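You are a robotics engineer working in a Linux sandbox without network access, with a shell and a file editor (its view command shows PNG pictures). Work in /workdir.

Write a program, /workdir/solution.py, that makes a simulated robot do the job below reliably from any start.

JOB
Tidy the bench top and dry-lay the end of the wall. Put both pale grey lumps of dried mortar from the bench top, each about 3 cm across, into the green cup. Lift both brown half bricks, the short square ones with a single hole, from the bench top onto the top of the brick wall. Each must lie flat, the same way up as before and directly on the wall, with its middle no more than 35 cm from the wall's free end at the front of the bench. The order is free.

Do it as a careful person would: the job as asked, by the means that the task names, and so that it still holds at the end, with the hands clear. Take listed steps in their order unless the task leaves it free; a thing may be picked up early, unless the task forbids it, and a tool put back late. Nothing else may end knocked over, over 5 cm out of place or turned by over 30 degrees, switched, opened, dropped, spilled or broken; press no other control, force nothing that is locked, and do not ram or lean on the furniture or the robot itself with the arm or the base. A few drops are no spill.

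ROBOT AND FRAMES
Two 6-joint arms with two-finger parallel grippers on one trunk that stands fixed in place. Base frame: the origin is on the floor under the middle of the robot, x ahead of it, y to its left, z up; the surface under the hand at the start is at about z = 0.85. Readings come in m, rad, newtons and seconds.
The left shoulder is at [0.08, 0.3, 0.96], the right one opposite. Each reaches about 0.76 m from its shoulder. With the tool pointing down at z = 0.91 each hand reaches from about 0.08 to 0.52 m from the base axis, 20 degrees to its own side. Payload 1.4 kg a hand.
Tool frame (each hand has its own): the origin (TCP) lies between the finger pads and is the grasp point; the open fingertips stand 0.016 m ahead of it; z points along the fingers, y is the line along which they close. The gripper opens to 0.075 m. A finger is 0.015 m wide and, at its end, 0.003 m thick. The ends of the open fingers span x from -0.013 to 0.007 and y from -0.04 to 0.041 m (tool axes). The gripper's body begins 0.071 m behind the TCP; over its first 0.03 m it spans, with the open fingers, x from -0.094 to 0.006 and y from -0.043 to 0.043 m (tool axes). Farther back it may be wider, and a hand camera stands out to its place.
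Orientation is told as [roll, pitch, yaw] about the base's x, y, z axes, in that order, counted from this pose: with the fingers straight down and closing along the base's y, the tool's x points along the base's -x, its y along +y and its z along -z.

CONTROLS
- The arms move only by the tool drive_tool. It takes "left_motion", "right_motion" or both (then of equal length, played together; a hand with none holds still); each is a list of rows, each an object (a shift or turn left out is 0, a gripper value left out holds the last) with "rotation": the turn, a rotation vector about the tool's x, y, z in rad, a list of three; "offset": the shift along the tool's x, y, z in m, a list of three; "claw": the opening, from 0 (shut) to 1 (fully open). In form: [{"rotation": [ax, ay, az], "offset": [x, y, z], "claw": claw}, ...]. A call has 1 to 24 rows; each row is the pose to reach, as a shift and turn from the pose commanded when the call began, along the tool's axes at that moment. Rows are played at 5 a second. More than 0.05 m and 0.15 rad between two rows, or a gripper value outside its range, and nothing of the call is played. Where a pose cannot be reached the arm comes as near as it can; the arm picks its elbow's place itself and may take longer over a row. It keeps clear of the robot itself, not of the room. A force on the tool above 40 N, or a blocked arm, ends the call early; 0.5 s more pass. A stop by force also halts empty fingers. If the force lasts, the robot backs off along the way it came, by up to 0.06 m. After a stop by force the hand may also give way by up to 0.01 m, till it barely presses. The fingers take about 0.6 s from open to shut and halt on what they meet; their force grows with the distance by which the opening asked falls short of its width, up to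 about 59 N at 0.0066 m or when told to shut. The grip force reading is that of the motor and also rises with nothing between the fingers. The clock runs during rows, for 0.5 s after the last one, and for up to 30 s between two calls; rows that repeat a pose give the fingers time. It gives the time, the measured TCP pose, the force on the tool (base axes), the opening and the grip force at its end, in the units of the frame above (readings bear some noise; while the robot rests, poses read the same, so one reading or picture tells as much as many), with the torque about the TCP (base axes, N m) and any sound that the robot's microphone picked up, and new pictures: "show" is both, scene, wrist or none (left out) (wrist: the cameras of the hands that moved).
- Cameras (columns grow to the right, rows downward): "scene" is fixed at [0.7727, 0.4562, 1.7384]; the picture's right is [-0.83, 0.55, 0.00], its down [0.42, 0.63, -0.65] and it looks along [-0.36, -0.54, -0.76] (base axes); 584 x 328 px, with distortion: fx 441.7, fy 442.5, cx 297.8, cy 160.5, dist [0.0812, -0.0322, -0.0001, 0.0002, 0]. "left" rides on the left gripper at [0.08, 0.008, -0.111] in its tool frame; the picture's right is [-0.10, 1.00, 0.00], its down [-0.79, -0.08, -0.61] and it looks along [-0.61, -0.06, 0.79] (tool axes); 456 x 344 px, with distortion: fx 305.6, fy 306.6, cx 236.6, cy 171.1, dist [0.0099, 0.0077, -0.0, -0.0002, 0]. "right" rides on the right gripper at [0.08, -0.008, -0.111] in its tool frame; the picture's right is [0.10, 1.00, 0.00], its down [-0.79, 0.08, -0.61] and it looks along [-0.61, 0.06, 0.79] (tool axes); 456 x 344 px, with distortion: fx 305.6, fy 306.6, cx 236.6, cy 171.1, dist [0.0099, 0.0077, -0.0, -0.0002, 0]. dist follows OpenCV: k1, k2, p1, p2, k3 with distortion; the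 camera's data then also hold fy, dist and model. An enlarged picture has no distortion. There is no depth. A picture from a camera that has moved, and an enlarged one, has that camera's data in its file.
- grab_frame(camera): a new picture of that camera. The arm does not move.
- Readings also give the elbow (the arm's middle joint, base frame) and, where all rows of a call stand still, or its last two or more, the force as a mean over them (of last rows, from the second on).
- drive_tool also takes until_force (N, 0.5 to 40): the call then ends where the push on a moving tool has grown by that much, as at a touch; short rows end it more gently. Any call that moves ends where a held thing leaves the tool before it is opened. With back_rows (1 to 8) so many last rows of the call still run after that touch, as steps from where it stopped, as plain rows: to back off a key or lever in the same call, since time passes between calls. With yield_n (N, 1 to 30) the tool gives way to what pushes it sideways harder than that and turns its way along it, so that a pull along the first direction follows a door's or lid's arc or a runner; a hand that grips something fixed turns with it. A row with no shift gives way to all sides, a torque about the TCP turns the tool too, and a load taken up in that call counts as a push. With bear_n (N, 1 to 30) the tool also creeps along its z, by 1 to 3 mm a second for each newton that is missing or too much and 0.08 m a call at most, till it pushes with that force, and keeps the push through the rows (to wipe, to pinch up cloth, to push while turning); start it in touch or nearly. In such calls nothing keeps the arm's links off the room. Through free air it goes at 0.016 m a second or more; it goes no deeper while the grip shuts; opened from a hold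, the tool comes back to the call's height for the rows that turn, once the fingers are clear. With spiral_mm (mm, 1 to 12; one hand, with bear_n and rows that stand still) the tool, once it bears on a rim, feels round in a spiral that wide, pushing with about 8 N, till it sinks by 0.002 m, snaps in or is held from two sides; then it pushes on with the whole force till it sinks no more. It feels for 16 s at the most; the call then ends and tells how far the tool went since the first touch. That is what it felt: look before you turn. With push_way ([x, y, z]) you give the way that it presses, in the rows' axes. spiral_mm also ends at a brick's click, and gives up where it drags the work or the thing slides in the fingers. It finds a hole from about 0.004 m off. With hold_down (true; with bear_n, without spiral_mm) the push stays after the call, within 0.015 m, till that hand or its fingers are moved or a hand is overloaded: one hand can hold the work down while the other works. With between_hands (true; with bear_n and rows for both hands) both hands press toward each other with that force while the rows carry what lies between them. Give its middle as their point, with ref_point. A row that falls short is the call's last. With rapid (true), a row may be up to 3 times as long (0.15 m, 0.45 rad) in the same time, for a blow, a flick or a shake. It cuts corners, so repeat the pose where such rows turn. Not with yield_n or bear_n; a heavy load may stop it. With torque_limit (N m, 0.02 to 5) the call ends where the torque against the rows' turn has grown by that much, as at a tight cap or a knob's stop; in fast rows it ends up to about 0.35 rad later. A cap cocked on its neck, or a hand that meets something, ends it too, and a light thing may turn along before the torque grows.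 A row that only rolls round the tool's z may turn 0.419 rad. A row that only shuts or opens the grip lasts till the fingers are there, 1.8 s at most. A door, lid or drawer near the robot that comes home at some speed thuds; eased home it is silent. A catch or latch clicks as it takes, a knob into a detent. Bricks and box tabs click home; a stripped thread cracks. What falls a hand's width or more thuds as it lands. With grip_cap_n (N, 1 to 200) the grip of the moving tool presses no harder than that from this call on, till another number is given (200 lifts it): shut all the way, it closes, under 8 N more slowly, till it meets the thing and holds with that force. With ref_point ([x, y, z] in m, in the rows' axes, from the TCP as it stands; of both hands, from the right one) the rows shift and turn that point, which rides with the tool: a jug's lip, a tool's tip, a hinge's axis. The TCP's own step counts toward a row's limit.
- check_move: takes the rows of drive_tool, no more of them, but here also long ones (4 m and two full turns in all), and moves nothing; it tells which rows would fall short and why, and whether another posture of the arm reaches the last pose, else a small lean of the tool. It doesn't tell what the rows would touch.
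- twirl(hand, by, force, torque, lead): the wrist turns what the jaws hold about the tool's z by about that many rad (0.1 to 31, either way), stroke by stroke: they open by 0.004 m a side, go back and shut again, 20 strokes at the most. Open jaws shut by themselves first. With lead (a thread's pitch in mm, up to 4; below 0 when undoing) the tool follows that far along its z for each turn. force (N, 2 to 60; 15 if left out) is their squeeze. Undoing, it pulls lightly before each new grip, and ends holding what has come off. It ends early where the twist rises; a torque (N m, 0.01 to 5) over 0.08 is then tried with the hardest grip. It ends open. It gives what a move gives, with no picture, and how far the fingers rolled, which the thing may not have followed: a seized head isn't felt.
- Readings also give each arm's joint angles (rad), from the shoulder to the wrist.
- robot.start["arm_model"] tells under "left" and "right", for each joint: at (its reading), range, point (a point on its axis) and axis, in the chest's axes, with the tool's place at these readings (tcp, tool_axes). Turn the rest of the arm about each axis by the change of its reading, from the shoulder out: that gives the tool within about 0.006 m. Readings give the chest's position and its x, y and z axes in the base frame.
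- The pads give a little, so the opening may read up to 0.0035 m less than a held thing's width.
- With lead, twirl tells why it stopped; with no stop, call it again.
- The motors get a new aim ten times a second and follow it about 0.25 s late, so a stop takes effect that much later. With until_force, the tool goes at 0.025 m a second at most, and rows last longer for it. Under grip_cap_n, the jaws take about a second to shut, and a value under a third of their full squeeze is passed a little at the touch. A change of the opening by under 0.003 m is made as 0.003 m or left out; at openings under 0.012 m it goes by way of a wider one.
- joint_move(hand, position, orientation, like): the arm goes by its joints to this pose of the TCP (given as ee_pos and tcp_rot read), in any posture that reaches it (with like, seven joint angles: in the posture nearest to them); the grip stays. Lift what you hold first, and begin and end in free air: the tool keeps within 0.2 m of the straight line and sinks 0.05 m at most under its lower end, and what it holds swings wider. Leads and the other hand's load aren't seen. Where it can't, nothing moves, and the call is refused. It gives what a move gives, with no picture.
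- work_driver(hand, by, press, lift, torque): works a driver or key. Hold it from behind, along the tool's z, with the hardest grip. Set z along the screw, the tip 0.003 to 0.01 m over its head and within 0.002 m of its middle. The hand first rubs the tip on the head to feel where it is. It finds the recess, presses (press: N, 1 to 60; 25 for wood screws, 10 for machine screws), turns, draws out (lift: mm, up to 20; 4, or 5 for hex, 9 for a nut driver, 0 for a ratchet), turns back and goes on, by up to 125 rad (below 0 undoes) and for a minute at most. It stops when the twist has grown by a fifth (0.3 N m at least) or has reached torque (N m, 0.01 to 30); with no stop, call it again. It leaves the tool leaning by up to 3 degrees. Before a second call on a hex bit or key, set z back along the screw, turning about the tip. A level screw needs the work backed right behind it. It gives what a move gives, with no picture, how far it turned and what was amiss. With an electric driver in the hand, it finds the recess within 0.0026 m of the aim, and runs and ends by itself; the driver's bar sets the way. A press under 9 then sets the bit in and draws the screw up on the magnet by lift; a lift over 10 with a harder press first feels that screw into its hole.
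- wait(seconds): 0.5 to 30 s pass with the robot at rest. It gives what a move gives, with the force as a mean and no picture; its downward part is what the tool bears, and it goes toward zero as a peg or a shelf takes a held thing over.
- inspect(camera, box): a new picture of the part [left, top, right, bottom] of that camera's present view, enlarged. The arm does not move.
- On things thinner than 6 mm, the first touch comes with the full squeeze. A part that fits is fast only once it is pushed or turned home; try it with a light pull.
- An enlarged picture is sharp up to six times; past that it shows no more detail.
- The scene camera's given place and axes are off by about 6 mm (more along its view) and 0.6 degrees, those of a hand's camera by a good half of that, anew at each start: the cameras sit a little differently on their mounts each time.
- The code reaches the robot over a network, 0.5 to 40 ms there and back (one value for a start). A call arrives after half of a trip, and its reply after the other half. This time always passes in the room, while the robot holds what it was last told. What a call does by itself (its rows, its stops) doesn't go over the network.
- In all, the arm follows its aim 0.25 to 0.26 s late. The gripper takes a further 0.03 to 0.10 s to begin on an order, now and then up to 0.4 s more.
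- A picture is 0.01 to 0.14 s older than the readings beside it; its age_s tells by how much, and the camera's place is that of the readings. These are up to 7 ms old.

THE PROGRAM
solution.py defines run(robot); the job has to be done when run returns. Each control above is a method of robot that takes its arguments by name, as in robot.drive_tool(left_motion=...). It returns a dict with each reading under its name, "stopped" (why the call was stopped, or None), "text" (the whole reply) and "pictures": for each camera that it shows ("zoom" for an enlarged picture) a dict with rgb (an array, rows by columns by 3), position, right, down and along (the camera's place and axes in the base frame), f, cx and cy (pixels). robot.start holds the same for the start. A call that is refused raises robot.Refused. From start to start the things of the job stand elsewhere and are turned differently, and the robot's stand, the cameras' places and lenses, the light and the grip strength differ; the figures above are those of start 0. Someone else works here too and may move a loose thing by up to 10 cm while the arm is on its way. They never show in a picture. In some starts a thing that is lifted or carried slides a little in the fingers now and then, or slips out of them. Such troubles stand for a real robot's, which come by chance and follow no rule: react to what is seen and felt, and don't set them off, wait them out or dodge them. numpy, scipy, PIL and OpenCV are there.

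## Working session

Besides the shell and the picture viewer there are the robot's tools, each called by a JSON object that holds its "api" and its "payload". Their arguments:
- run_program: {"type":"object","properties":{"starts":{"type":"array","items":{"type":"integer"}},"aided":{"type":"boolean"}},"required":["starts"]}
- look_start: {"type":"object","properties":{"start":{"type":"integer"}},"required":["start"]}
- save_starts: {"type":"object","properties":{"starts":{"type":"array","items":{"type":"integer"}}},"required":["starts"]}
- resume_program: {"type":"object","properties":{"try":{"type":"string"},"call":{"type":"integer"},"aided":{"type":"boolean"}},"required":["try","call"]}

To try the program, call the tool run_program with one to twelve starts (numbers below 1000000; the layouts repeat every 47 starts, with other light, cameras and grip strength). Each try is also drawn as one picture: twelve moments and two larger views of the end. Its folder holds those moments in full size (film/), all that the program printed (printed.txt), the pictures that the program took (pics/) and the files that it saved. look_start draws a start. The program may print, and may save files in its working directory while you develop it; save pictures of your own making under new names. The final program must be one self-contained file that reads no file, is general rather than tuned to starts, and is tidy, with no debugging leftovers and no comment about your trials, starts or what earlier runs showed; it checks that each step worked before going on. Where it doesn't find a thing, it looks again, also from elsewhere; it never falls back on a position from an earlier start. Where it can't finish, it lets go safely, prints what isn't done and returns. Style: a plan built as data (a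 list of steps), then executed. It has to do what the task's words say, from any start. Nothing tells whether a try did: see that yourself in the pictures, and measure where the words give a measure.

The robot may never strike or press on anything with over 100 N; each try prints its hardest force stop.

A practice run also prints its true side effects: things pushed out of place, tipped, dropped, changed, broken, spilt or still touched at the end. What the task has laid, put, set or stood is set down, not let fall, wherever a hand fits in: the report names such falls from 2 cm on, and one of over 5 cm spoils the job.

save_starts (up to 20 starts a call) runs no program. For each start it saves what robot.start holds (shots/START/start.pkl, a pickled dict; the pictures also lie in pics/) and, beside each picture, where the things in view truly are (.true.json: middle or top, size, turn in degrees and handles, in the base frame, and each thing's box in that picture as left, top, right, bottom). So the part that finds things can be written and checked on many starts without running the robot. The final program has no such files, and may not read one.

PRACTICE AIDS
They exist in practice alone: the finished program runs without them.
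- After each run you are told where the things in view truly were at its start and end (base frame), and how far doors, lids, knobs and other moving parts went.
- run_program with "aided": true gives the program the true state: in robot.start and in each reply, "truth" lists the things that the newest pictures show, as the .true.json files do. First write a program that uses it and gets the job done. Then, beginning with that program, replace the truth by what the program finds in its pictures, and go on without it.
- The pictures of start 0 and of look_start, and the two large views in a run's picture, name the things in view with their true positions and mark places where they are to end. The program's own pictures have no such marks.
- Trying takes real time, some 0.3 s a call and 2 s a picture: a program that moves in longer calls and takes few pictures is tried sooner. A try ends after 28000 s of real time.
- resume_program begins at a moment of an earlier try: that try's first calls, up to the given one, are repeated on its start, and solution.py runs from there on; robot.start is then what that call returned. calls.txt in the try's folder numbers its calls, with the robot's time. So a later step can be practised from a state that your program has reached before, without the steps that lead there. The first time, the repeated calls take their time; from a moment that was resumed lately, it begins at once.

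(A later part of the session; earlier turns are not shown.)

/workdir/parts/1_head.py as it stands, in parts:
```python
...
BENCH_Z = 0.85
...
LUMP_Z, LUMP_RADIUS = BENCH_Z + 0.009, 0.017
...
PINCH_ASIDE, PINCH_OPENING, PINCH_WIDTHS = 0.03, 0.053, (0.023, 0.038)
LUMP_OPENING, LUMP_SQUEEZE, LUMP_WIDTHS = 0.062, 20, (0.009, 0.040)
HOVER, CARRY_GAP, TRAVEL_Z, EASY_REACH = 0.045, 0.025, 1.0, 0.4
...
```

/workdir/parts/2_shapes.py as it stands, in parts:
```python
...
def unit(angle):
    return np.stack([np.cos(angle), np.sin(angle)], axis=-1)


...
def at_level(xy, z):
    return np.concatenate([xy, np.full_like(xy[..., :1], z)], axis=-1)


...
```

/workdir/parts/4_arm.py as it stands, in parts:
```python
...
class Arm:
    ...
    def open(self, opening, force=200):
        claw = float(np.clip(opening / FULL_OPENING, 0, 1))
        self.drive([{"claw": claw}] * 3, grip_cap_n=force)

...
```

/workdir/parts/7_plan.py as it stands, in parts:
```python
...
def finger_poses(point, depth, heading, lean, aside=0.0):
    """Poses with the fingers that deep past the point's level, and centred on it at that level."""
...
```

```bash
cd /workdir && cat parts/5_view.py parts/6_find.py
```

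```text
# ---------------------------------------------------------------- cameras

class View:
    """A picture together with the geometry of the camera that took it."""

    def __init__(self, picture):
        self.rgb = np.asarray(picture["rgb"], np.float32)
        self.size = np.array(self.rgb.shape[1::-1])
        self.eye = np.array(picture["position"])
        self.axes = np.array([picture["right"], picture["down"], picture["along"]])
        self.focal = np.array([picture["f"], picture.get("fy", picture["f"])])
        self.centre = np.array([picture["cx"], picture["cy"]])
        self.k1, self.k2 = picture.get("dist", (0.0, 0.0))[:2]

    @cached_property
    def tones(self):
        """Logarithms of brightness, of red against blue (warmth) and of green against both."""
        red, green, blue = cv2.split(np.log(cv2.GaussianBlur(self.rgb, (0, 0), 0.8) + 6))
        return np.dstack([(red + green + blue) / 3, red - blue, green - (red + blue) / 2])

    @cached_property
    def bench_tone(self):
        """The tones of the bench top and the bricks: the warmer part of what is in view."""
        _, tones, seen = self.from_above(BENCH_Z, cell=0.006)
        tones = tones[seen & (tones[..., LIGHT] > np.median(self.tones[..., LIGHT]) - 0.2)]
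        if len(tones) < 10:
            tones = self.tones.reshape(-1, 3)
        return np.median(tones[tones[:, WARMTH] >= np.percentile(tones[:, WARMTH], 85) - 0.15], 0)

    def tones_at(self, points):
        return sample(self.tones, self.pixels(points))

    def from_above(self, z, cell=CELL):
        """The work area at one level: the cells' places, their tones and which are in view."""
        grid = np.stack(np.meshgrid(*(np.arange(*span, cell) for span in WORK_AREA.T)), axis=-1)
        pixels = self.pixels(at_level(grid, z))
        return grid, sample(self.tones, pixels), self.shows(pixels)

    def bulge(self, xy):
        r2 = np.minimum((xy**2).sum(axis=-1, keepdims=True), 1.5)
        return 1 + self.k1 * r2 + self.k2 * r2**2

    def pixels(self, points):
        local = (points - self.eye) @ self.axes.T
        xy = local[..., :2] / np.maximum(local[..., 2:], 1e-3)
        return xy * self.bulge(xy) * self.focal + self.centre

    def rays(self, pixels):
        xy = seen = (np.asarray(pixels, float) - self.centre) / self.focal
        for _ in range(4):
            xy = seen / self.bulge(xy)
        return xy @ self.axes[:2] + self.axes[2]

    def on_level(self, pixels, z):
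        rays = self.rays(pixels)
        return self.eye + rays * (z - self.eye[2]) / np.minimum(rays[..., 2:], -1e-3)

    def shows(self, pixels, border=1):
        return ((pixels >= border) & (pixels < self.size - 1 - border)).all(axis=-1)

    def pixels_per_metre(self, point):
        return self.focal[0] / max((point - self.eye) @ self.axes[2], 1e-3)


def sample(image, pixels):
    if image.ndim == 3:
        return np.stack([sample(image[..., c], pixels) for c in range(image.shape[2])], axis=-1)
    return map_coordinates(image, [pixels[..., 1], pixels[..., 0]], order=1, mode="nearest")


def scene_mosaic(robot):
    """The scene camera's view of the work area, put together from enlarged pictures."""
    scene = View(robot.start["pictures"]["scene"])
    grid = np.stack(np.meshgrid(*np.linspace(*WORK_AREA, 25).T), axis=-1).reshape(-1, 2)
    needed = scene.pixels(at_level(grid, BENCH_Z + 0.04))
    needed = needed[scene.shows(needed)]
    middle = np.r_[WORK_AREA.mean(axis=0), BENCH_Z]
    zoom = np.clip(720 / scene.pixels_per_metre(middle), 1.9, 4)
    tile = scene.size / zoom
    low = np.clip(needed.min(axis=0) - 8, 0, scene.size - tile)
    high = np.clip(needed.max(axis=0) + 8, low + tile, scene.size)
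    counts = np.ceil((high - low - tile) / (tile - 4) - 1e-6).astype(int) + 1
    canvas = np.zeros((*np.ceil((high - low) * zoom).astype(int)[::-1], 3), np.float32)
    focal, centre = scene.focal[0] * zoom, (scene.centre - low) * zoom
    for corner in product(*(np.linspace(*span) for span in zip(low, high - tile, counts))):
        if ((needed >= corner) & (needed <= corner + tile)).all(axis=1).any():
            box = np.r_[corner, corner + tile].round().astype(int).tolist()
            part = View(robot.inspect(camera="scene", box=box)["pictures"]["zoom"])
            plain = scene.rgb[box[1]:box[3], box[0]:box[2]]
            shrunk = cv2.resize(part.rgb, plain.shape[1::-1], interpolation=cv2.INTER_AREA)
            exposure = np.median((plain + 1) / (shrunk + 1), axis=(0, 1))
            scale = focal / part.focal
            warp = np.c_[np.diag(scale), centre - scale * part.centre]
            cv2.warpAffine(part.rgb * exposure, warp, canvas.shape[1::-1], canvas,
                           borderMode=cv2.BORDER_TRANSPARENT)
    right, down, along = scene.axes
    return View({"rgb": canvas, "position": scene.eye, "right": right, "down": down,
                 "along": along, "f": focal, "cx": centre[0], "cy": centre[1]})


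# ---------------------------------------------------------------- finding things

def peaks(grid, response, floor, spacing, most=40):
    """The places of a map's local maxima, the strongest first."""
    found = (response > floor) & (response == maximum_filter(response, int(spacing / CELL)))
    return grid[found][np.argsort(-response[found])][:most]


def shifted(image, offset):
    """The map's values at that offset (m) from each cell."""
    warp = np.c_[np.eye(2), -np.asarray(offset) / CELL]
    return cv2.warpAffine(np.float32(image), warp, image.shape[::-1],
                          borderMode=cv2.BORDER_REPLICATE)


def find_pits(view, z):
    """Dark spots the size of a brick's hole, with a lighter face all round them."""
    grid, tones, seen = view.from_above(z)
    light = np.where(seen, tones[..., LIGHT], 0).astype(np.float32)
    face = cv2.GaussianBlur(light, (0, 0), 1.0)
    ring = np.sort([shifted(face, 0.027 * way) for way in AROUND[::3]], axis=0)
    depth = ring[2] - cv2.GaussianBlur(light, (0, 0), 0.007 / CELL)
    return at_level(peaks(grid, depth * seen, 0.3, 0.06), z)


def brown_share(view, pit):
    """How much of the face round the pit is as warm in colour as a brick."""
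    face = view.tones_at(pit + at_level(0.032 * AROUND, 0))
    return np.mean(face[:, WARMTH] > view.bench_tone[WARMTH] - 0.1)


def measure_hole(view, pit):
    """A round hole's middle at the pit's level, and its apparent size against the true one."""
    middle, radii = pit[:2], np.arange(0.008, 0.029, 0.0004)
    for _ in range(2):
        spokes = at_level(middle + AROUND[:, None] * radii[:, None], pit[2])
        rise = np.gradient(np.exp(view.tones_at(spokes)[..., LIGHT]), axis=1)
        weight = np.clip(rise - 0.6 * rise.max(axis=1, keepdims=True), 1e-9, None)
        edge = middle + AROUND * (weight @ radii / weight.sum(axis=1))[:, None]
        keep = np.ones(len(edge), bool)
        for slack in (0.15, 0.1, 0.06):
            centre, sizes, angle = cv2.fitEllipse(np.float32(1000 * (edge[keep] - pit[:2])))
            if not 10 < min(sizes) <= max(sizes) < 100:
                return None
            middle = pit[:2] + np.array(centre) / 1000
            radius = unit(np.radians([angle, angle + 90])) * np.array(sizes)[:, None] / 2000
            keep = abs(length((edge - middle) @ np.linalg.inv(radius)) - 1) < slack
            if keep.mean() < 0.75:
                return None
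    across = unit(bearing(middle - view.eye[:2]) + np.pi / 2)
    scale = 2 * length(radius @ across) / HOLE_WIDTH
    is_round = 0.78 < scale < 1.25 and max(sizes) < 1.4 * min(sizes)
    return (np.r_[middle, pit[2]], scale) if is_round else None


def brick_outline(view, hole):
    """The yaw at which a half brick's edges fit best round the hole, and how clear they are."""
    angles = np.radians(np.arange(360))
    out, along = (at_level(unit(angles + turn), 0)[:, None] for turn in (0, np.pi / 2))
    halves = BRICK_HALF + np.linspace(-0.003, 0.003, 4)
    edges = hole + np.multiply.outer(halves, out) + along * np.linspace(-0.04, 0.04, 24)[:, None]

    def contrast(points):
        step = view.tones_at(points - 0.002 * out) - view.tones_at(points + 0.002 * out)
        step = np.clip(step, -0.3, 0.3) * view.shows(view.pixels(points), 4)[..., None]
        return length(step.mean(axis=-2))

    facing = out[:, 0] @ (view.eye - hole) > BRICK_HALF
    score = (contrast(edges) + 0.5 * facing * contrast(edges - [0, 0, BRICK_HEIGHT])).max(axis=0)
    score = gaussian_filter1d(score.reshape(4, 90).sum(axis=0), 2, mode="wrap")
    return angles[score.argmax()], score.max() - np.median(score)


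def find_bricks(view, z, by_size=False):
    """The half bricks whose tops are near the level: brown, square, with a lone round hole.

    With by_size, a hole's apparent size tells its distance, which suits a near camera.
    """
    holes = list(filter(None, (measure_hole(view, pit) for pit in find_pits(view, z))))
    bricks = []
    for hole, scale in holes:
        is_lone = sum(length(other - hole) < 0.072 for other, _ in holes) == 1
        fits = by_size or abs(scale - 1) < 0.045
        if is_lone and fits and brown_share(view, hole) > 0.6 and in_work_area(hole, 0.055):
            hole = view.eye + (hole - view.eye) / (scale if by_size else 1)
            yaw, clarity = brick_outline(view, hole)
            if clarity > 0.15:
                bricks.append(half_brick(hole, yaw))
    return bricks


def find_blocks(view):
    """The grey blocks, which are only in the way: a piece for each pair of holes."""
    pits = [pit for pit in find_pits(view, BRICK_TOP) if brown_share(view, pit) < 0.25
            and np.median(view.tones_at(pit + at_level(0.03 * AROUND, 0))[:, LIGHT])
            > view.bench_tone[LIGHT] - 0.9]
    blocks = []
    for a, b in combinations(pits, 2):
        if 0.044 < length(a - b) < 0.068:
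            crust = 0.0 if measure_hole(view, a) or measure_hole(view, b) else 0.009
            blocks.append(Thing((a + b) / 2 + [0, 0, 2 * crust], bearing(b - a),
                                (0.07 + crust, BRICK_HALF + crust)))
    return blocks


def lit_brick(view):
    """A picture that is brightest where a brick faces up."""
    warmth = np.minimum(view.tones[..., WARMTH], view.bench_tone[WARMTH])
    return view.tones[..., LIGHT] + 1.5 * warmth


def find_wall(view):
    """The wall, from its top: a lit, warm band, a brick wide, that stops short at the front."""
    grid, _, seen = view.from_above(WALL_TOP)
    image, borders = sample(lit_brick(view), view.pixels(at_level(grid, WALL_TOP))), []
    for side, (along, cells) in product((-1, 1), ((0.14, 140), (0.025, 20))):
        step = shifted(image, (0, -0.007 * side)) - shifted(image, (0, 0.007 * side))
        step = cv2.blur(np.clip(step, -0.3, 0.3) * seen, (cells, 1))
        borders.append(shifted(step, (along, side * BRICK_HALF)))
    across = cv2.blur(image, (1, 36))
    beyond = np.max([shifted(across, (-gap, 0)) for gap in (0.005, 0.015, 0.025, 0.035)], axis=0)
    borders.append(np.minimum(shifted(across, (0.005, 0)) - beyond, 0.3) * seen)
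    warmth = cv2.blur(view.tones_at(at_level(grid, WALL_TOP))[..., WARMTH], (140, 36))
    is_warm = shifted(warmth, (0.14, 0)) > view.bench_tone[WARMTH] - 0.15
    score = (np.min(borders, axis=0) + 0.1 * np.mean(borders, axis=0)) * is_warm
    for end in at_level(peaks(grid, score, 0.15, 0.03, most=1), WALL_TOP):
        return fit_wall(view, Wall(end, 0.0), [0.015, 0.015, 0.0001, 0.1, 0.0001])
    return None


def fit_wall(view, wall, leeway):
    """The wall fitted to its top's edges, within a leeway in x, y, z, heading and slope."""
    image = lit_brick(view)
    border = [(x, side * BRICK_HALF, 0, -side) for side in (-1, 1) for x in np.linspace(0, 0.28, 28)]
    border += [(0, y, 1, 0) for y in np.linspace(-0.04, 0.04, 20)]
    outline, inward = (at_level(half, 0) for half in np.hsplit(np.array(border), 2))
    insets = np.outer([1, -1], [0.0015, 0.004, 0.012, 0.022])
    probes = (outline + np.multiply.outer(insets, inward)).reshape(-1, 3)

    def misfit(guesses):
        turns = Rotation.from_euler("ZY", guesses[3:].T).as_matrix()
        points = guesses[:3].T[:, None] + probes @ turns.swapaxes(1, 2)
        inner, outer = np.hsplit(sample(image, view.pixels(points)), 2)
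        return -np.tanh(3 * (inner - outer)).mean(axis=1)

    bounds = np.r_[wall.end, wall.heading, 0][:, None] + np.outer(leeway, [-1, 1])
    fit = differential_evolution(misfit, bounds, strategy="randtobest1bin", popsize=40, maxiter=60,
                                 tol=0.002, seed=0, polish=False, vectorized=True, updating="deferred")
    note("wall fit", fit.x, fit.fun, fit.nit)  # DEV
    return Wall(fit.x[:3], fit.x[3]) if fit.fun < -0.45 else None


def find_cups(view, by_size=False):
    """The green cup, if it is in view, from a cone fitted to its outline."""
    green = (view.tones[..., GREEN] > view.bench_tone[GREEN] + 0.17).astype(np.uint8)
    green = cv2.morphologyEx(green, cv2.MORPH_OPEN, np.ones((5, 5), np.uint8))
    blobs, _ = cv2.findContours(green, cv2.RETR_EXTERNAL, cv2.CHAIN_APPROX_NONE)
    levels = np.linspace(-CUP_HEIGHT, 0, 30)
    radii = np.linspace(CUP_FOOT_RADIUS, CUP_RIM_RADIUS, 30)
    upright = np.array([BENCH_Z + CUP_HEIGHT, 0, 0])
    trust = np.array([0.4, 0.04, 0.04]) * (1 if by_size else 100)

    def gaps(guess, rays):
        tilt = Rotation.from_rotvec([*guess[3:], 0]).as_matrix()
        eye, ways = (view.eye - guess[:3]) @ tilt, rays @ tilt
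        hits = eye[:2] + (ways[:, :2] / ways[:, 2:])[:, None] * (levels - eye[2])[:, None]
        return np.r_[(length(hits) - radii).min(axis=1), trust * (guess[2:] - upright)]

    for blob in sorted(blobs, key=cv2.contourArea, reverse=True)[:3]:
        first = view.on_level(blob[:, 0].mean(axis=0), BENCH_Z + CUP_HEIGHT / 2)
        area = cv2.contourArea(blob) / view.pixels_per_metre(first)**2
        hull = cv2.convexHull(blob)
        edge = np.array([pixel for pixel in blob[::2, 0].astype(float)
                         if cv2.pointPolygonTest(hull, pixel, True) < 2 and view.shows(pixel, 3)])
        if 0.003 < area < 0.03 and in_work_area(first) and len(edge) > 20:
            fit = least_squares(gaps, np.r_[first[:2], upright], args=[view.rays(edge)],
                                loss="soft_l1", f_scale=0.001, x_scale=[1, 1, 1, 10, 10])
            DEBUG.append((fit.x, np.median(abs(fit.fun)), np.median(fit.fun), area))  # DEV
            if np.median(abs(fit.fun)) < 0.004 and abs(fit.x[2] - upright[0]) < 0.035:
                return [Thing(fit.x[:3], radius=CUP_RIM_RADIUS)]
    return []


def best_loop(gain):
    """For each spoke the index of its radius on the closed, smooth loop with the most gain."""
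    spokes, count = gain.shape
    jump = -0.004 * np.subtract.outer(np.arange(count), np.arange(count))**2
    total, came_from = np.zeros(count), []
    for row in np.tile(gain, (3, 1)):
        came_from.append((total + jump).argmax(axis=1))
        total = (total + jump).max(axis=1) + row
    path = [total.argmax()]
    for sources in came_from[:0:-1]:
        path.append(sources[path[-1]])
    return np.array(path[::-1][spokes:2 * spokes])


def long_axis(moments, sight):
    """The yaw of a flattish lump's long axis, from the moments of its outline as seen aslant."""
    steep, flat = -sight[2], 0.22 * (1 - sight[2]**2)
    along = (moments["mu02"] - flat * moments["mu20"]) / (steep**2 + flat)
    return bearing(sight) - np.arctan2(2 * moments["mu11"] / steep, along - moments["mu20"]) / 2


def measure_lump(view, point, shaded=False):
    """Outline the grey spot at the point; gives it as a lump, and how like one it is.

    Unlike a stain, a lump has a sharp outline and, out of the shade, a lit top and a dark foot.
    """
    sight = (point - view.eye) / length(point - view.eye)
    across = np.cross(sight, UP[:3]) / length(sight[:2])
    plane = np.array([across, np.cross(across, sight)])
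    radii, shift = np.arange(0, 0.032, 0.0007), np.zeros(2)
    for _ in range(3):
        spokes = point + (shift + AROUND[:, None] * radii[:, None]) @ plane
        light, warmth, _ = np.moveaxis(view.tones_at(spokes) - view.bench_tone, -1, 0)
        lighter, warmer = (np.roll(tone, -2, 1) - np.roll(tone, 2, 1) for tone in (light, warmth))
        edge = np.minimum(abs(lighter), 0.25) + 1.5 * np.clip(warmer, -0.05, 0.2)
        ground = min(np.percentile(warmth[:, 28:36], 60), 0)
        border = 0.4 * ground + 0.6 * np.median(warmth[:, 3:10])
        grey = np.cumsum(np.clip(border - warmth, -0.1, 0.03), axis=1)
        loop = best_loop(edge + 0.3 * grey - 9 * ((radii < 0.005) | (radii > 0.024)))
        outline = shift + AROUND * radii[loop, None]
        moments = cv2.moments(np.float32(1000 * outline))
        shift = np.array([moments["m10"], moments["m01"]]) / moments["m00"] / 1000
    depth = loop[:, None] - np.arange(len(radii))
    inside, ring = (depth > 1) & (radii > 0.002), (depth < -5) & (depth > -12)
    top = np.percentile(light[inside], 90)
    foot = np.median(np.where(abs(depth - 1) <= 3, light, np.inf)[AROUND[:, 1] < -0.5].min(axis=1))
    size = 2 * np.sqrt(moments["m00"] / np.pi) / 1000
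    signs = {"in view": 9.0 * view.shows(view.pixels(point + outline @ plane)).all(),
             "size": min((size - 0.006) / 0.011, (0.044 - size) / 0.014),
             "sharp": np.percentile(edge[depth == 0], 25) / 0.3,
             "greyer than its ground": (np.median(warmth[ring]) - np.median(warmth[inside])) / 0.13}
    if not shaded:
        signs |= {"bright": (top + 0.5) / 0.6,
                  "paler than its ground": (top - np.percentile(light[ring], 75)) / 0.28,
                  "relief": (top - foot) / 0.6,
                  "dark foot": (np.median(light[ring]) - foot + 0.2) / 0.35,
                  "not on a wooden handle": (0.33 - np.percentile(warmth[ring], 92)) / 0.2}
    DEBUG.append((point, signs, point + outline @ plane))  # DEV
    lump = Thing(view.on_level(view.pixels(point + shift @ plane), point[2]),
                 long_axis(moments, sight), radius=LUMP_RADIUS, above=LUMP_Z - BENCH_Z)
    return lump, min(signs.values())


def stand_out(image, radius):
    """By how much each cell of a map exceeds what mostly lies round it."""
    soft = cv2.GaussianBlur(image, (0, 0), 0.005 / CELL)
    return soft - np.sort([shifted(soft, radius * way) for way in AROUND[::4]], axis=0)[8]


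def find_lumps(view, z=LUMP_Z):
    """The lumps that lie in the light, the likeliest first."""
    grid, tones, seen = view.from_above(z)
    warmth = tones[..., WARMTH] - view.bench_tone[WARMTH]
    pale = stand_out(tones[..., LIGHT] - np.clip(warmth, -0.3, 0), 0.03)
    grey = cv2.GaussianBlur(warmth, (0, 0), 0.003 / CELL) < -0.15
    spots = at_level(peaks(grid, pale * seen * grey, 0.12, 0.04), z)
    lumps = []
    for lump, likeness in sorted((measure_lump(view, spot) for spot in spots), key=lambda m: -m[1]):
        if likeness > 0.56 and all(apart(lump.place, other.place) > 0.018 for other in lumps):
            lumps.append(lump)
    return lumps


def nearest(things, expected, name, within=0.08):
    close = [thing for thing in things if apart(thing.place, expected.place) < within]
    if not close:
        raise Setback(f"the hand's camera does not show the {name}")
    return min(close, key=lambda thing: apart(thing.place, expected.place))


def spot_brick(view, expected):
    """The half brick in a hand's view, measured again at the level that its size first gave."""
    first = [brick for rise in (-0.015, 0, 0.015)
             for brick in find_bricks(view, expected.place[2] + rise, by_size=True)
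             if abs(brick.place[2] - expected.place[2]) < 0.035]
    first = nearest(first, expected, "half brick")
    return min(find_bricks(view, first.place[2], by_size=True) + [first],
               key=lambda brick: apart(brick.place, first.place) > 0.02)


def spot_lump(view, expected):
    """The lump in a hand's view, where it may well lie in the hand's shade."""
    z = expected.place[2]
    lumps = find_lumps(view, z)
    if all(apart(lump.place, expected.place) > 0.03 for lump in lumps):
        grid, tones, seen = view.from_above(z)
        grey = stand_out(-tones[..., WARMTH], 0.022) * seen * (apart(grid, expected.place) < 0.03)
        for spot in at_level(peaks(grid, grey, 0.04, 0.04, most=1), z):
            lump, likeness = measure_lump(view, spot, shaded=True)
            lumps += [lump] if likeness > 0.56 else []
    return nearest(lumps, expected, "lump")


def crossing(sights, z):
    """The place that agrees best with lines of sight (eye, point) and, loosely, with a level."""
    across = [np.cross(np.eye(3), (point - eye) / length(point - eye)) for eye, point in sights]
    offsets = [matrix @ point for matrix, (_, point) in zip(across, sights)]
    best = np.linalg.pinv(np.vstack([*across, [0, 0, 0.35]])) @ np.hstack([*offsets, 0.35 * z])
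    return np.r_[best[:2], z]


def spot_cup(view, expected):
    return nearest(find_cups(view, by_size=True), expected, "cup", within=0.14)
```

```bash
cd /workdir && cat parts/7_plan.py; cat dev/build.sh dev/wrap.py
```

```text
# ---------------------------------------------------------------- choosing poses

def choices(*ranges):
    """One array for each range, which together run through all combinations."""
    return [values.ravel() for values in np.meshgrid(*ranges)]


def hand_points(opening):
    """Points on the outside of the fingers, their rails, the camera and the wrist (tool axes)."""
    fingers = [(x, side * (opening / 2 + 0.003 + taper * back), 0.016 - back)
               for back in np.linspace(0, 0.075, 13) for side in (-1, 1)
               for x, taper in np.linspace((0.006, 0.33), (-0.005 - 0.9 * back, 0.25), 3)]
    rails = product((-0.094, -0.044, 0.006), (-0.043, 0, 0.043), (-0.06,))
    camera = product((0.069, 0.105), (-0.026, 0.026), (-0.101, -0.137))
    wrist = at_level(0.09 * AROUND[12:37:4], 0) - LINKS[5]
    return np.array([*fingers, *rails, *camera, *wrist])


def riding(poses, points):
    """Where points that are given in tool axes lie at each pose."""
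    return poses[..., None, :3] + points @ tool_axes(poses).swapaxes(-1, -2)


def clearance(poses, points, obstacles):
    placed = riding(poses, points)
    return np.min([np.ones(len(poses))] + [thing.gap(placed).min(axis=1) for thing in obstacles], 0)


def workable(side, poses, rise=HOVER):
    return reachable(side, poses) & reachable(side, poses + rise * UP, spare=0.6)


def finger_poses(point, depth, heading, lean, aside=0.0):
    """Poses with the fingers that deep past the point's level, and centred on it at that level."""
    cos, sin = np.cos(lean), np.sin(lean)
    drop = 0.016 * cos + 0.006 * sin - depth
    rear, front = (drop - 0.006 * sin) / cos, (drop + 0.0194 * sin) / (cos + 0.9 * sin)
    local = np.c_[0.45 * front - 0.0067, 0 * lean - aside, (rear + front) / 2]
    poses = np.c_[0 * local, heading + 0 * lean, lean]
    poses[:, :3] = point - np.einsum("nij,nj->ni", tool_axes(poses), local)
    return poses


def lookout_pose(side, point, obstacles):
    """A pose at travelling height from which the hand's camera has the point well in view."""
    heading = bearing(point - SHOULDER[side])
    back, aside, lean = choices(np.linspace(0, 0.3, 31), (0, 0.03, 0.06), np.linspace(0.1, 0.7, 13))
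    places = point[:2] + np.c_[-back, aside] @ frame(heading)
    poses = np.c_[at_level(places, TRAVEL_Z), np.full_like(lean, heading), lean]
    eyes = riding(poses, CAMERA_MOUNT[None])[:, 0]
    slant = np.arctan2(apart(eyes, point), eyes[:, 2] - point[2])
    good = (reachable(side, poses) & (slant > lean + CAMERA_SLANT - 0.2)
            & (clearance(poses, hand_points(FULL_OPENING), obstacles) > 0.025))
    if not good.any():
        raise Setback("the hand cannot get a view of it")
    return poses[good][np.argmin((back + aside + 0.1 * lean)[good])]


def carry_route(corners, points, obstacles):
    """The lowest route by way of the corners on which the riding points clear the obstacles."""
    first, last = corners[0], corners[-1]
    poses = trace(corners, 0.015)
    poses[:, 2] = first[2]
    placed = riding(poses, points)
    gone = np.r_[0, np.cumsum(pose_distance(poses[1:], poses[:-1]))]
    rise = np.r_[np.zeros(len(poses) - 1), last[2] - first[2]].clip(0)
    for thing in obstacles:
        gaps = thing.side_gap(placed)
        over = gaps < np.minimum(max(gaps[0].min() - 0.002, 0.002) + 0.3 * gone, 0.02)[:, None]
        rise = np.maximum(rise, (over * (thing.place[2] + thing.above - placed[..., 2])).max(axis=1))
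    poses[:, 2] += CARRY_GAP + (rise - 1.5 * abs(gone[:, None] - gone)).max(axis=1)
    return np.vstack([first, poses, last])


def depth_in_hole(lean):
    """How deep a finger goes into a brick's hole; less so when it leans far."""
    return 0.02 - 0.022 * np.clip(lean - 0.78, 0, None)


def brick_foot(brick):
    square = AROUND[::2] / abs(AROUND[::2]).max(axis=1, keepdims=True)
    return brick.place + at_level(BRICK_HALF * square @ frame(brick.yaw), -BRICK_HEIGHT)


def plan_brick(wall, brick, obstacles, favoured=None):
    """The cheapest route, from pinch to release, that takes the brick onto the wall."""
    turn, lean = choices(np.arange(-2, 2) * np.pi / 2, np.linspace(0.15, 1.0, 18))
    depth, hand, foot = depth_in_hole(lean), hand_points(PINCH_OPENING), brick_foot(brick)

    def trouble(poses):
        room = clearance(poses, hand, obstacles)
        twist = np.clip(abs(joints_at("right", poses)[:, 4:]) - 0.6, 0, None).sum(axis=1)
        cost = 30 * np.clip(0.014 - room, 0, None) + 0.2 * twist
        return np.where(workable("right", poses) & (room > 0), cost, np.inf)

    takes = finger_poses(brick.place, depth, brick.yaw % (np.pi / 2) + turn, lean, PINCH_ASIDE)
    gives = [finger_poses(slot.place, depth, slot.yaw, lean, PINCH_ASIDE)
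             for slot in wall.free_slots(obstacles)]
    costs = trouble(takes) + 0.3 * abs(lean - 0.4) + 3 * np.clip(lean - 0.75, 0, None)
    if favoured is not None:
        costs += np.minimum(length(takes[:, 3:] - favoured[3:]) + 4 * apart(takes, favoured), 0.2)
    costs = np.ravel([costs + trouble(poses) + 0.2 * rank for rank, poses in enumerate(gives)])
    best = Choice(np.inf, None)
    for index in np.argsort(costs)[:40]:
        if costs[index] >= best.cost:
            break
        take, give = takes[index % len(takes)], np.vstack(gives)[index]
        points = np.vstack([hand, (foot - take[:3]) @ tool_axes(take)])
        for away, beside in product([(0, 0), *(0.06 * AROUND[12:37:6])], (0.0, 0.11)):
            corners = [take, take + [*away, 0, 0, 0], give + [0, beside, 0, 0, 0], give]
            route = carry_route(corners, points, obstacles)
            climb = route[:, 2].max() - max(take[2], give[2]) - CARRY_GAP
            detour = length(np.diff(route[:, :3], axis=0)).sum() - apart(take, give)
            cost = costs[index] + 3 * climb + 0.4 * detour
            if cost < best.cost and reachable("right", route, spare=0.5).all():
                best = Choice(cost, route)
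    return best


def plan_drag(wall, brick, obstacles, favoured=None):
    """A route on which shut fingers in the brick's hole draw it nearer, clear of all else."""
    heading = bearing(brick.place - SHOULDER["right"])
    leans = np.arange(0.3 if favoured is None else favoured[4], 1.2, 0.05)
    hooks = finger_poses(brick.place, depth_in_hole(leans) - 0.003, heading, leans)
    best = Choice(np.inf, None)
    for hook, turn, far in product(hooks[workable("right", hooks)][:1], np.linspace(-1.2, 1.2, 17),
                                   (0.05, 0.075, 0.1)):
        shift = np.r_[-far * unit(heading + turn), 0]
        route = np.linspace(hook, hook + np.r_[shift, 0, 0], 11)
        swept = brick_foot(brick) + (route - hook)[:, None, :3]
        gaps = np.array([thing.side_gap(swept).min(axis=1) for thing in obstacles]).clip(max=0.025)
        cost = abs(apart(route[-1], SHOULDER["right"]) - EASY_REACH) - 2 * gaps[:, -1].min()
        if (cost < best.cost and (gaps > gaps[:, :1] - 0.004).all()
                and wall.has_bench_under(brick.place + shift) and workable("right", route).all()
                and clearance(route, hand_points(0.02), obstacles).min() > 0.005):
            best = Choice(cost, route[[0, -1]])
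    return best


def plan_lump(side, lump, obstacles, favoured=None):
    """The roomiest pose with the fingertips on the bench at either side of the lump."""
    turn, lean = choices(np.linspace(-1.6, 1.6, 33), np.linspace(0.0, 0.9, 19))
    heading = bearing(lump.place - SHOULDER[side]) + turn
    poses = finger_poses(lump.place, LUMP_Z - BENCH_Z, heading, lean)
    sight_line = np.linspace(0.3, 1, 5)[:, None] * CAMERA_MOUNT
    room = clearance(poses, np.vstack([hand_points(LUMP_OPENING), sight_line]), obstacles)
    costs = 30 * np.clip(0.022 - room, 0, None) + 0.3 * abs(lean - 0.3) + 0.04 * turn**2
    costs += 0.25 * np.sin(heading - lump.yaw)**2
    if favoured is not None:
        costs += np.minimum(0.5 * length(poses[:, 3:] - favoured[3:]), 0.15)
    costs[~(workable(side, poses) & (room > -0.005))] = np.inf
    return Choice(costs.min(), poses[[costs.argmin()]])


def plan_relay(side, wall, obstacles):
    """The pose that sets a lump down on the roomiest spot that both hands reach."""
    spots = np.transpose(choices(np.linspace(0.34, 0.5, 9), np.linspace(-0.1, 0.1, 11), [LUMP_Z]))
    room = np.min([thing.side_gap(spots) for thing in obstacles], axis=0).clip(max=0.08)
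    worth = room - 0.1 * length(spots[:, :2]) + [wall.has_bench_under(spot) for spot in spots]
    return plan_lump(side, Thing(spots[worth.argmax()]), obstacles)


def plan_cup(side, width, cup, obstacles, favoured=None):
    """The pose that holds a lump as near to the cup's floor as the hand fits in."""
    turn, lean, ahead, height = choices(np.linspace(-0.8, 0.8, 5), np.linspace(0.25, 0.9, 14),
                                        np.linspace(-0.003, 0.018, 8), np.linspace(0.008, 0.04, 17))
    heading = bearing(cup.place - SHOULDER[side]) + turn
    spots = cup.place + np.c_[ahead[:, None] * unit(heading), height + CUP_FLOOR - CUP_HEIGHT]
    poses = finger_poses(spots + [0, 0, LUMP_Z - BENCH_Z], LUMP_Z - BENCH_Z, heading, lean)
    hand = hand_points(width + 0.006)
    placed = riding(poses, hand[hand[:, 0] < 0.01]) - cup.place
    bore = CUP_BORE_RADIUS + placed[..., 2].clip(max=0) * (CUP_RIM_RADIUS - CUP_FOOT_RADIUS) / CUP_HEIGHT
    room = past_corner(bore - length(placed[..., :2]), placed[..., 2]).min(axis=1)
    room = np.minimum(room, clearance(poses, hand, obstacles) - 0.005)
    costs = 100 * np.clip(0.003 - room, 0, None) + 10 * height + 0.1 * lean + 0.08 * turn**2
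    if favoured is not None:
        costs += np.minimum(0.5 * length(poses[:, 3:] - favoured[3:]), 0.15)
    costs[~(workable(side, poses, CUP_HEIGHT) & (room > 0))] = np.inf
    note("cup room", room[costs.argmin()], height[costs.argmin()], ahead[costs.argmin()])  # DEV
    return Choice(costs.min(), poses[[costs.argmin()]])


#!/bin/bash
cd /workdir
if [ "$1" = final ]; then cat parts/*.py | grep -v '# DEV$' > solution.py; else cat parts/*.py dev/wrap.py $@ > solution.py; fi
python3 -c "import ast;ast.parse(open('/workdir/solution.py').read())" && wc -l solution.py


_run = run  # DEV
def run(robot):  # DEV
    np.set_printoptions(suppress=True, linewidth=200)  # DEV
    try:  # DEV
        _run(robot)  # DEV
    finally:  # DEV
        open("notes.txt", "w").write("\n".join(NOTES))  # DEV
```

```bash
cd /workdir && cat parts/8_job.py
```

```text
# ---------------------------------------------------------------- the job

class Job:
    """What is known of the bench, and the actions that the plan is made of.

    Things are mapped as the right hand finds the wall. A hand's own view of a thing
    differs a little from the map, and the things round it are taken to differ alike.
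    """

    def __init__(self, robot):
        self.robot = robot
        self.arms = {side: Arm(robot, side) for side in SHOULDER}
        self.wall, self.scene_error, self.seen = None, np.zeros(3), {}
        self.laid, self.unconfirmed, self.failures, self.lumps_in_cup = [], [], [], 0

    # Looking.

    def views(self):
        """The scene camera's view with the arms out of it, then views from the hands."""
        for arm in self.arms.values():
            arm.park()
        yield scene_mosaic(self.robot), self.scene_error
        for side, pose in LOOKOUTS:
            arm = self.arms[side]
            arm.open(FULL_OPENING)
            arm.travel(np.array(pose))
            view = arm.look()
            arm.park()
            yield view, np.zeros(3)

    def survey(self, *wanted):
        """Map the bench afresh, from as many views as it takes to see the wanted things."""
        if self.wall is None:
            raise Impasse("the bench cannot be mapped without the wall")
        self.seen = {"bricks": list(self.unconfirmed), "lumps": [], "cups": [], "blocks": []}
        for view, error in self.views():
            for kind, things in self.things_in(view, error).items():
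                self.seen[kind] += [thing for thing in things if all(
                    apart(thing.place, known.place) > 0.07 for known in self.seen[kind])]
            note("survey", {k: [t.place.round(3).tolist() for t in v] for k, v in self.seen.items()})  # DEV
            if all(self.candidates(kind, most_failures=1) for kind in wanted):
                return
        for kind in wanted:
            if not self.candidates(kind):
                raise Impasse(f"no view shows any {kind} that could be tried")

    def things_in(self, view, error):
        def mapped(things, nearest, farthest):
            moved = [thing.moved(-error) for thing in things]
            return [thing for thing in moved if nearest < self.wall.locate(thing.place)[1] < farthest]

        cups = find_cups(view)
        lumps = [lump for lump in find_lumps(view) if not any(
            cup.side_gap(view.on_level(view.pixels(lump.place), cup.place[2])) < -0.002 for cup in cups)]
        strays = [brick for brick in mapped(find_bricks(view, WALL_TOP + BRICK_HEIGHT), -0.06, 0.06)
                  if all(apart(brick.place, laid.place) > 0.06 for laid in self.laid)]
        return {"bricks": mapped(find_bricks(view, BRICK_TOP), 0.06, 1) + strays,
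                "lumps": mapped(lumps, 0.1, 1), "cups": mapped(cups, 0.1, 1),
                "blocks": mapped(find_blocks(view), 0.12, 1)}

    def failures_at(self, thing):
        return sum(apart(thing.place, place) < 0.008 for place in self.failures)

    def candidates(self, kind, most_failures=3):
        """The things of a kind that have been tried least often where they now lie."""
        fewest = min([most_failures, *map(self.failures_at, self.seen[kind])])
        return [thing for thing in self.seen[kind] if self.failures_at(thing) == fewest]

    def obstacles(self, mapped, found=None):
        """All that stands round a mapped thing, for a hand that has found it a little way off."""
        shift = np.clip((found or mapped).place - mapped.place, -0.025, 0.025)
        loose = [thing.moved(shift) for things in self.seen.values() for thing in things
                 if thing is not mapped]
        return loose + self.laid + self.wall.obstacles()

    def home_in(self, arm, mapped, spot, plan, hover=HOVER):
        """Look, plan and come nearer until the hand hovers over the start of its route."""
        in_doubt = arm.taken_at is None and not self.failures_at(mapped)
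        self.failures.append(mapped.place)
        arm.travel(lookout_pose(arm.side, mapped.place, [mapped] + self.obstacles(mapped)))
        thing, favoured = mapped, None
        for tolerance in (0.05, 0.028, 0.028, 0.028, 0.028, 0.028):
            thing = spot(arm.look(), thing)
            note("spotted", thing.place, thing.yaw, "mapped", mapped.place)  # DEV
            if in_doubt and apart(thing.place, mapped.place) > tolerance:
                raise Setback("it is no longer where it was mapped")
            cost, route = plan(thing, self.obstacles(mapped, thing), favoured)
            if cost == np.inf:
                raise Setback("there is no room or reach for the hand")
            if length((route[0] + hover * UP - arm.goal) * [1, 1, 0.7, 0.07, 0.07]) < 0.008:
                return thing, route
            favoured = route[0]
            arm.travel(favoured + hover * UP)
            arm.settle(0.004, rounds=3)
        raise Setback("the looks at it do not agree")

    # The wall and the half bricks.

    def gauge_wall(self):
        """Find the wall, then measure its end from close by with the hand that lays the bricks."""
        arm = self.arms["right"]
        for count, (view, _) in enumerate(self.views()):
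            rough = find_wall(view)
            if rough is not None:
                arm.travel(np.r_[rough.point(-0.02, 0.055, 0.07), rough.heading, 0.3])
                self.wall = fit_wall(arm.look(), rough, [0.05, 0.05, 0.03, 0.12, 0.12])
                arm.park()
            if self.wall is not None:
                if count == 0:
                    self.scene_error = at_level((rough.end - self.wall.end)[:2], 0)
                    self.wall = replace(self.wall, heading=rough.heading)
                return
        raise Impasse("no view shows the wall's end")

    def lay_brick(self):
        self.survey("bricks")
        arm, plan = self.arms["right"], partial(plan_brick, self.wall)
        mapped = min(self.candidates("bricks"),
                     key=lambda brick: (plan(brick, self.obstacles(brick)).cost, brick.place[0]))
        if self.wall.carries(mapped) and self.confirm_laid(arm, mapped):
            return
        if self.is_worth_dragging(mapped, plan):
            self.drag_brick(arm, mapped)
            return
        arm.open(PINCH_OPENING)
        brick = self.carry_brick(arm, *self.home_in(arm, mapped, spot_brick, plan))
        self.unconfirmed = [other for other in self.unconfirmed if other is not mapped] + [brick]
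        if not self.confirm_laid(arm, brick):
            raise Setback("the half brick is not seen lying squarely on the wall")

    def confirm_laid(self, arm, expected):
        """Look at a brick on the wall, and count it if it lies as it should."""
        arm.travel(lookout_pose(arm.side, expected.place, [expected] + self.obstacles(expected)))
        try:
            brick = spot_brick(arm.look(), expected)
        except Setback:
            return False
        note("confirm", self.wall.locate(brick.place), brick.place[2] - self.wall.end[2] - BRICK_HEIGHT, brick.yaw)  # DEV
        if self.wall.carries(brick):
            self.laid.append(brick)
            self.unconfirmed = [other for other in self.unconfirmed if other is not expected]
        return self.wall.carries(brick)

    def is_worth_dragging(self, brick, plan):
        """Whether the brick is awkward to pinch where it lies, and less so a little nearer."""
        obstacles = self.obstacles(brick)
        cost, drag = plan(brick, obstacles).cost, plan_drag(self.wall, brick, obstacles).route
        if cost < AWKWARD or drag is None or (self.failures_at(brick) > 1 and cost < np.inf):
            return False
        return plan(brick.moved((drag[1] - drag[0])[:3]), obstacles).cost <= cost - 0.1

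    def drag_brick(self, arm, mapped):
        """Spread the fingers in the brick's hole and slide it nearer, pressing lightly down."""
        arm.open(0.0)
        _, (hook, end) = self.home_in(arm, mapped, spot_brick, partial(plan_drag, self.wall))
        arm.insert(hook)
        try:
            arm.bear(-3.0)
            arm.open(0.02, force=20)
            arm.play(trace([hook, end], 0.006), load=-6.0)
        finally:
            arm.play(trace([arm.goal, np.r_[arm.place[:2], arm.goal[2:]]], 0.003), load=0.0)
            arm.open(0.0)
            arm.move(arm.goal + HOVER * UP, step=0.006)

    def carry_brick(self, arm, brick, route):
        """Pinch the brick, take it along the route and let go; gives it as it should then lie."""
        take, give = route[0], route[-1]
        arm.insert(take)
        arm.take(PINCH_WIDTHS)
        arm.bear(BRICK_WEIGHT)
        arm.move(route[1], step=0.006)
        arm.settle(0.006, rounds=3)
        arm.move(*route[2:-1], step=0.02)
        if apart(arm.place, give) > 0.03 or arm.settle(0.003, rounds=4) > 0.015:
            raise Setback("something is in the half brick's way")
        arm.move(give - 0.006 * UP, step=0.005)
        arm.bear(0.0)
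        if abs(arm.place[2] - give[2]) > 0.02:
            arm.bear(BRICK_WEIGHT)
            raise Setback("the half brick did not come to rest at the wall's height")
        arm.let_go(PINCH_OPENING)
        arm.move(give + HOVER * UP, step=0.006)
        hole = give[:3] + tool_axes(give) @ ((brick.place - take[:3]) @ tool_axes(take))
        return half_brick(hole, self.wall.heading)

    # The lumps and the cup.

    def bin_lump(self):
        self.survey("lumps", "cups")
        cup = self.seen["cups"][0]
        at_cup = {side: plan_cup(side, 0.026, cup, self.obstacles(cup)).cost for side in self.arms}
        costs = {(lump, side): plan_lump(side, lump, self.obstacles(lump)).cost + min(at_cup[side], 3)
                 for lump in self.candidates("lumps")[:2] for side in self.arms}
        lump, side = min(costs, key=costs.get)
        if min(at_cup.values()) == np.inf:
            raise Impasse("neither hand reaches into the cup")
        self.take_lump(self.arms[side], lump)
        self.seen["lumps"].remove(lump)
        if at_cup[side] == np.inf:
            self.pass_lump_on(self.arms[side], cup)
        else:
            self.set_into_cup(self.arms[side], cup)

    def take_lump(self, arm, mapped):
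        """Feel for the bench at either side of the lump, centre the fingers on it and grip."""
        arm.open(LUMP_OPENING)
        lump, (pose,) = self.home_in(arm, mapped, spot_lump, partial(plan_lump, arm.side))
        offset = pose - np.r_[lump.place, 0, 0]
        for tolerance in (0.003, 0.004, 0.005, 0.02):
            from_above = arm.view.eye, lump.place
            rise = arm.touch_down(pose)
            lump = spot_lump(arm.look(), lump.moved(rise * UP[:3]))
            place = crossing([from_above, (arm.view.eye, lump.place)], lump.place[2])
            pose = offset + np.r_[place, 0, 0]
            note("close", rise, lump.place, place, (pose[:3] - arm.place) * 1000)  # DEV
            if apart(pose, arm.place) > 0.02:
                raise Setback("the lump is not between the fingers")
            if apart(pose, arm.place) < tolerance:
                break
            arm.move(arm.pose + 0.014 * UP, pose + HOVER * UP, step=0.01)
            arm.settle()
            lump = spot_lump(arm.look(), replace(lump, place=place))
        arm.move(arm.goal - 0.005 * UP)
        arm.take(LUMP_WIDTHS, LUMP_SQUEEZE)
        arm.move(pose + HOVER * UP, step=0.01)

    def pass_lump_on(self, arm, cup):
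        """Set the lump down where the hand that reaches the cup can take it."""
        cost, (pose,) = plan_relay(arm.side, self.wall, [cup] + self.obstacles(cup))
        if cost == np.inf:
            raise Setback("there is no free spot between the hands")
        arm.travel(pose + HOVER * UP)
        arm.touch_down(pose)
        arm.let_go(LUMP_OPENING)

    def set_into_cup(self, arm, mapped):
        """Lower the lump to the cup's floor and let go, opening no wider than the cup allows."""
        width = arm.opening
        plan = partial(plan_cup, arm.side, width)
        cup, (pose,) = self.home_in(arm, mapped, spot_cup, plan, hover=CUP_HEIGHT)
        self.failures.pop()
        arm.move(pose + 0.03 * UP, step=0.01)
        for _ in range(3):
            arm.settle()
            arm.move(pose, step=0.006)
            if arm.settle(0.003, rounds=2) > 0.025:
                raise Setback("the hand did not get down into the cup")
            for rise in (0.012, 0.035):
                arm.let_go(width + 0.008)
                arm.open(arm.opening - 0.0035)
                arm.move(pose + rise * UP, step=0.008)
            arm.open(0.0, LUMP_SQUEEZE)
            width = arm.opening
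            if width < LUMP_WIDTHS[0]:
                break
        arm.move(pose + CUP_HEIGHT * UP, step=0.008)
        arm.open(FULL_OPENING)  # DEV
        if apart(spot_cup(arm.look(), cup).place, pose) > CUP_FOOT_RADIUS:
            raise Setback("the cup is not where the lump was set down")
        self.lumps_in_cup += 1

    def let_go_safely(self):
        for arm in self.arms.values():
            for _ in range(3):
                try:
                    arm.put_back()
                    arm.park()
                    break
                except (Setback, self.robot.Refused) as trouble:
                    print(f"While clearing the {arm.side} hand: {trouble}")
                    arm.take_stock()


Step = namedtuple("Step", "aim action is_done")
PLAN = [
    Step("gauge the wall's end", Job.gauge_wall, lambda job: job.wall is not None),
    Step("lay the first half brick on the wall", Job.lay_brick, lambda job: len(job.laid) >= 1),
    Step("lay the second half brick on the wall", Job.lay_brick, lambda job: len(job.laid) >= 2),
    Step("put the first lump into the cup", Job.bin_lump, lambda job: job.lumps_in_cup >= 1),
    Step("put the second lump into the cup", Job.bin_lump, lambda job: job.lumps_in_cup >= 2),
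]


def carry_out(job, step):
    """Try a step until it has worked, with the hands clear after each try."""
    for _ in range(TRIES):
        if step.is_done(job):
            return
        try:
            note("=====", step.aim)  # DEV
            step.action(job)
        except (Setback, job.robot.Refused) as trouble:
            print(f"Could not yet {step.aim}: {trouble}")
            note("!!!!!", trouble)  # DEV
            if isinstance(trouble, Impasse):
                return
        finally:
            job.let_go_safely()


def run(robot):
    job = Job(robot)
    for step in PLAN * PASSES:
        carry_out(job, step)
    left = [step.aim for step in PLAN if not step.is_done(job)]
    print("Not done: " + "; ".join(left) if left else "The job is done.")
```

```bash
cd /workdir && cat dev/exp_grip2.py; ls runs | tail -30
```

```text
def _run(robot):
    global plan_lump, lookout_pose, LUMP_SQUEEZE
    T=robot.start['truth']; job=Job(robot); L=job.arms['left']; L.park(); job.arms['right'].park()
    T=robot.grab_frame(camera='scene')['truth']
    job.obstacles=lambda *a:[]; job.failures_at=lambda t:1
    rng=np.random.default_rng(int(robot.start['left_ee_pos'][0]*1e4)+int(robot.start['right_ee_pos'][1]*-1e4))
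    OB=[half_brick(np.r_[t['centre'][:2],BRICK_TOP],np.radians(t['yaw'])) for t in T if t['name']=='half brick']+[Thing(np.r_[t['centre'][:2],0.935],radius=CUP_RIM_RADIUS) for t in T if t['name']=='mixing cup']+[Thing(np.r_[t['centre'][:2],0.85+t['size'][2]],np.radians(t['yaw']),(t['size'][0]/2,t['size'][1]/2)) for t in T if 'block' in t['name']]
    for size in (0.027,0.034):
      t=[t for t in T if t['name']=='mortar dropping' and t['size'][0]==size]
      if not t: continue
      t=t[0]; home=np.r_[t['centre'][:2],LUMP_Z]; home[0]=max(home[0],0.37)
      def truth(): return [u for u in robot.grab_frame(camera='left')['truth'] if u['name']=='mortar dropping' and u['size'][0]==size][0]
      for k in range(20 if size<0.03 else 8):
        lump=Thing(np.r_[t['centre'][:2],LUMP_Z],radius=0.017); az=bearing(home-SHOULDER['left'])
        for _ in range(200):
            lean=rng.choice([0.15,0.3,0.45,0.6,0.75],p=[.25,.35,.2,.15,.05]); h=az+rng.uniform(-1.0,1.0); fw=rng.choice(FW); LUMP_SQUEEZE=float(rng.choice(FORCES))
            mk=lambda l:finger_poses(l.place+np.r_[fw*unit(h),0],0.009,h,np.array([lean]))
            if all(workable('left',mk(x))[0] and clearance(mk(x),hand_points(LUMP_OPENING),OB)[0]>0.015 for x in (lump,Thing(home))): break
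        else: break
        plan_lump=lambda side,l,o,f=None:Choice(0,mk(l)); lookout_pose=lambda *a:mk(lump)[0]+HOVER*UP
        try:
            L.open(LUMP_OPENING)
            if k: L.move(lookout_pose(),trim=np.zeros(6))
            job.take_lump(L,lump); w=L.opening; L.open(0.0,20); u=truth(); loc=(np.array(u['centre'])-L.place)@L.axes
            res=f"ok w{w*1e3:.0f} w{L.opening*1e3:.0f} at {(loc*1e3).round()} tilt {u['tilt']}"
            p2=mk(Thing(home))[0]; p2[2]=L.taken_at[2]+0.012
            L.move(p2+0.02*UP,p2,step=0.015); L.let_go(LUMP_OPENING)
        except Setback as e:
            res='FAIL '+('left' if 'left the' in str(e) else 'closed' if 'closed' in str(e) else 'other:'+str(e).replace(' ','_')[:40])+(' lifted' if L.place[2]>0.885 else ''); L.taken_at=None
        L.open(LUMP_OPENING); L.move(np.r_[L.goal[:2],0.92,L.goal[3:]])
        try: u=truth()
        except IndexError: break
        print(f"{size} rel {(np.degrees(h)-t['yaw']+90)%180-90:.0f} tilt0 {t['tilt']} lean {lean} fw {fw} F {LUMP_SQUEEZE} {res}",(frame(h)@(np.array(u['centre'])-t['centre'])[:2]*1e3).round() if 'FAIL' in res else '',file=open('grip.txt','a'))
        t=u
      L.park()
FW=[-0.002,0.002,0.006]; FORCES=[3,7,20]
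010_start8
011_start1
012_start1
012_start10
013_start1
013_start14
013_start19
014_start26
014_start5
014_start8
015_start1
015_start17
015_start26
015_start8
016_start13
016_start25
016_start26
016_start3
016_start5
016_start8
017_start1
017_start10
017_start14
017_start19
017_start21
017_start25
017_start26
017_start3
017_start48
017_start72
```

```bash
cd /workdir && python3 - <<'E'
import re
p='parts/7_plan.py'; s=open(p).read()
s=s.replace("""    poses = finger_poses(lump.place, LUMP_Z - BENCH_Z, heading, lean)
    sight_line""","""    middle = lump.place + at_level(0.002 * unit(heading), 0)
    poses = finger_poses(middle, LUMP_Z - BENCH_Z, heading, lean)
    sight_line""")
s=s.replace("""costs = 30 * np.clip(0.022 - room, 0, None) + 0.3 * abs(lean - 0.3) + 0.04 * turn**2
    costs += 0.25 * np.sin(heading - lump.yaw)**2""","""costs = 30 * np.clip(0.022 - room, 0, None) + 0.7 * abs(lean - 0.3) + 0.04 * turn**2
    costs += 0.15 * np.sin(heading - lump.yaw)**2""")
open(p,'w').write(s)
p='parts/1_head.py'; s=open(p).read()
s=s.replace("0.062, 20, (0.009","0.062, 10, (0.009")
open(p,'w').write(s)
E
dev/build.sh
```

```text
1308 solution.py
```

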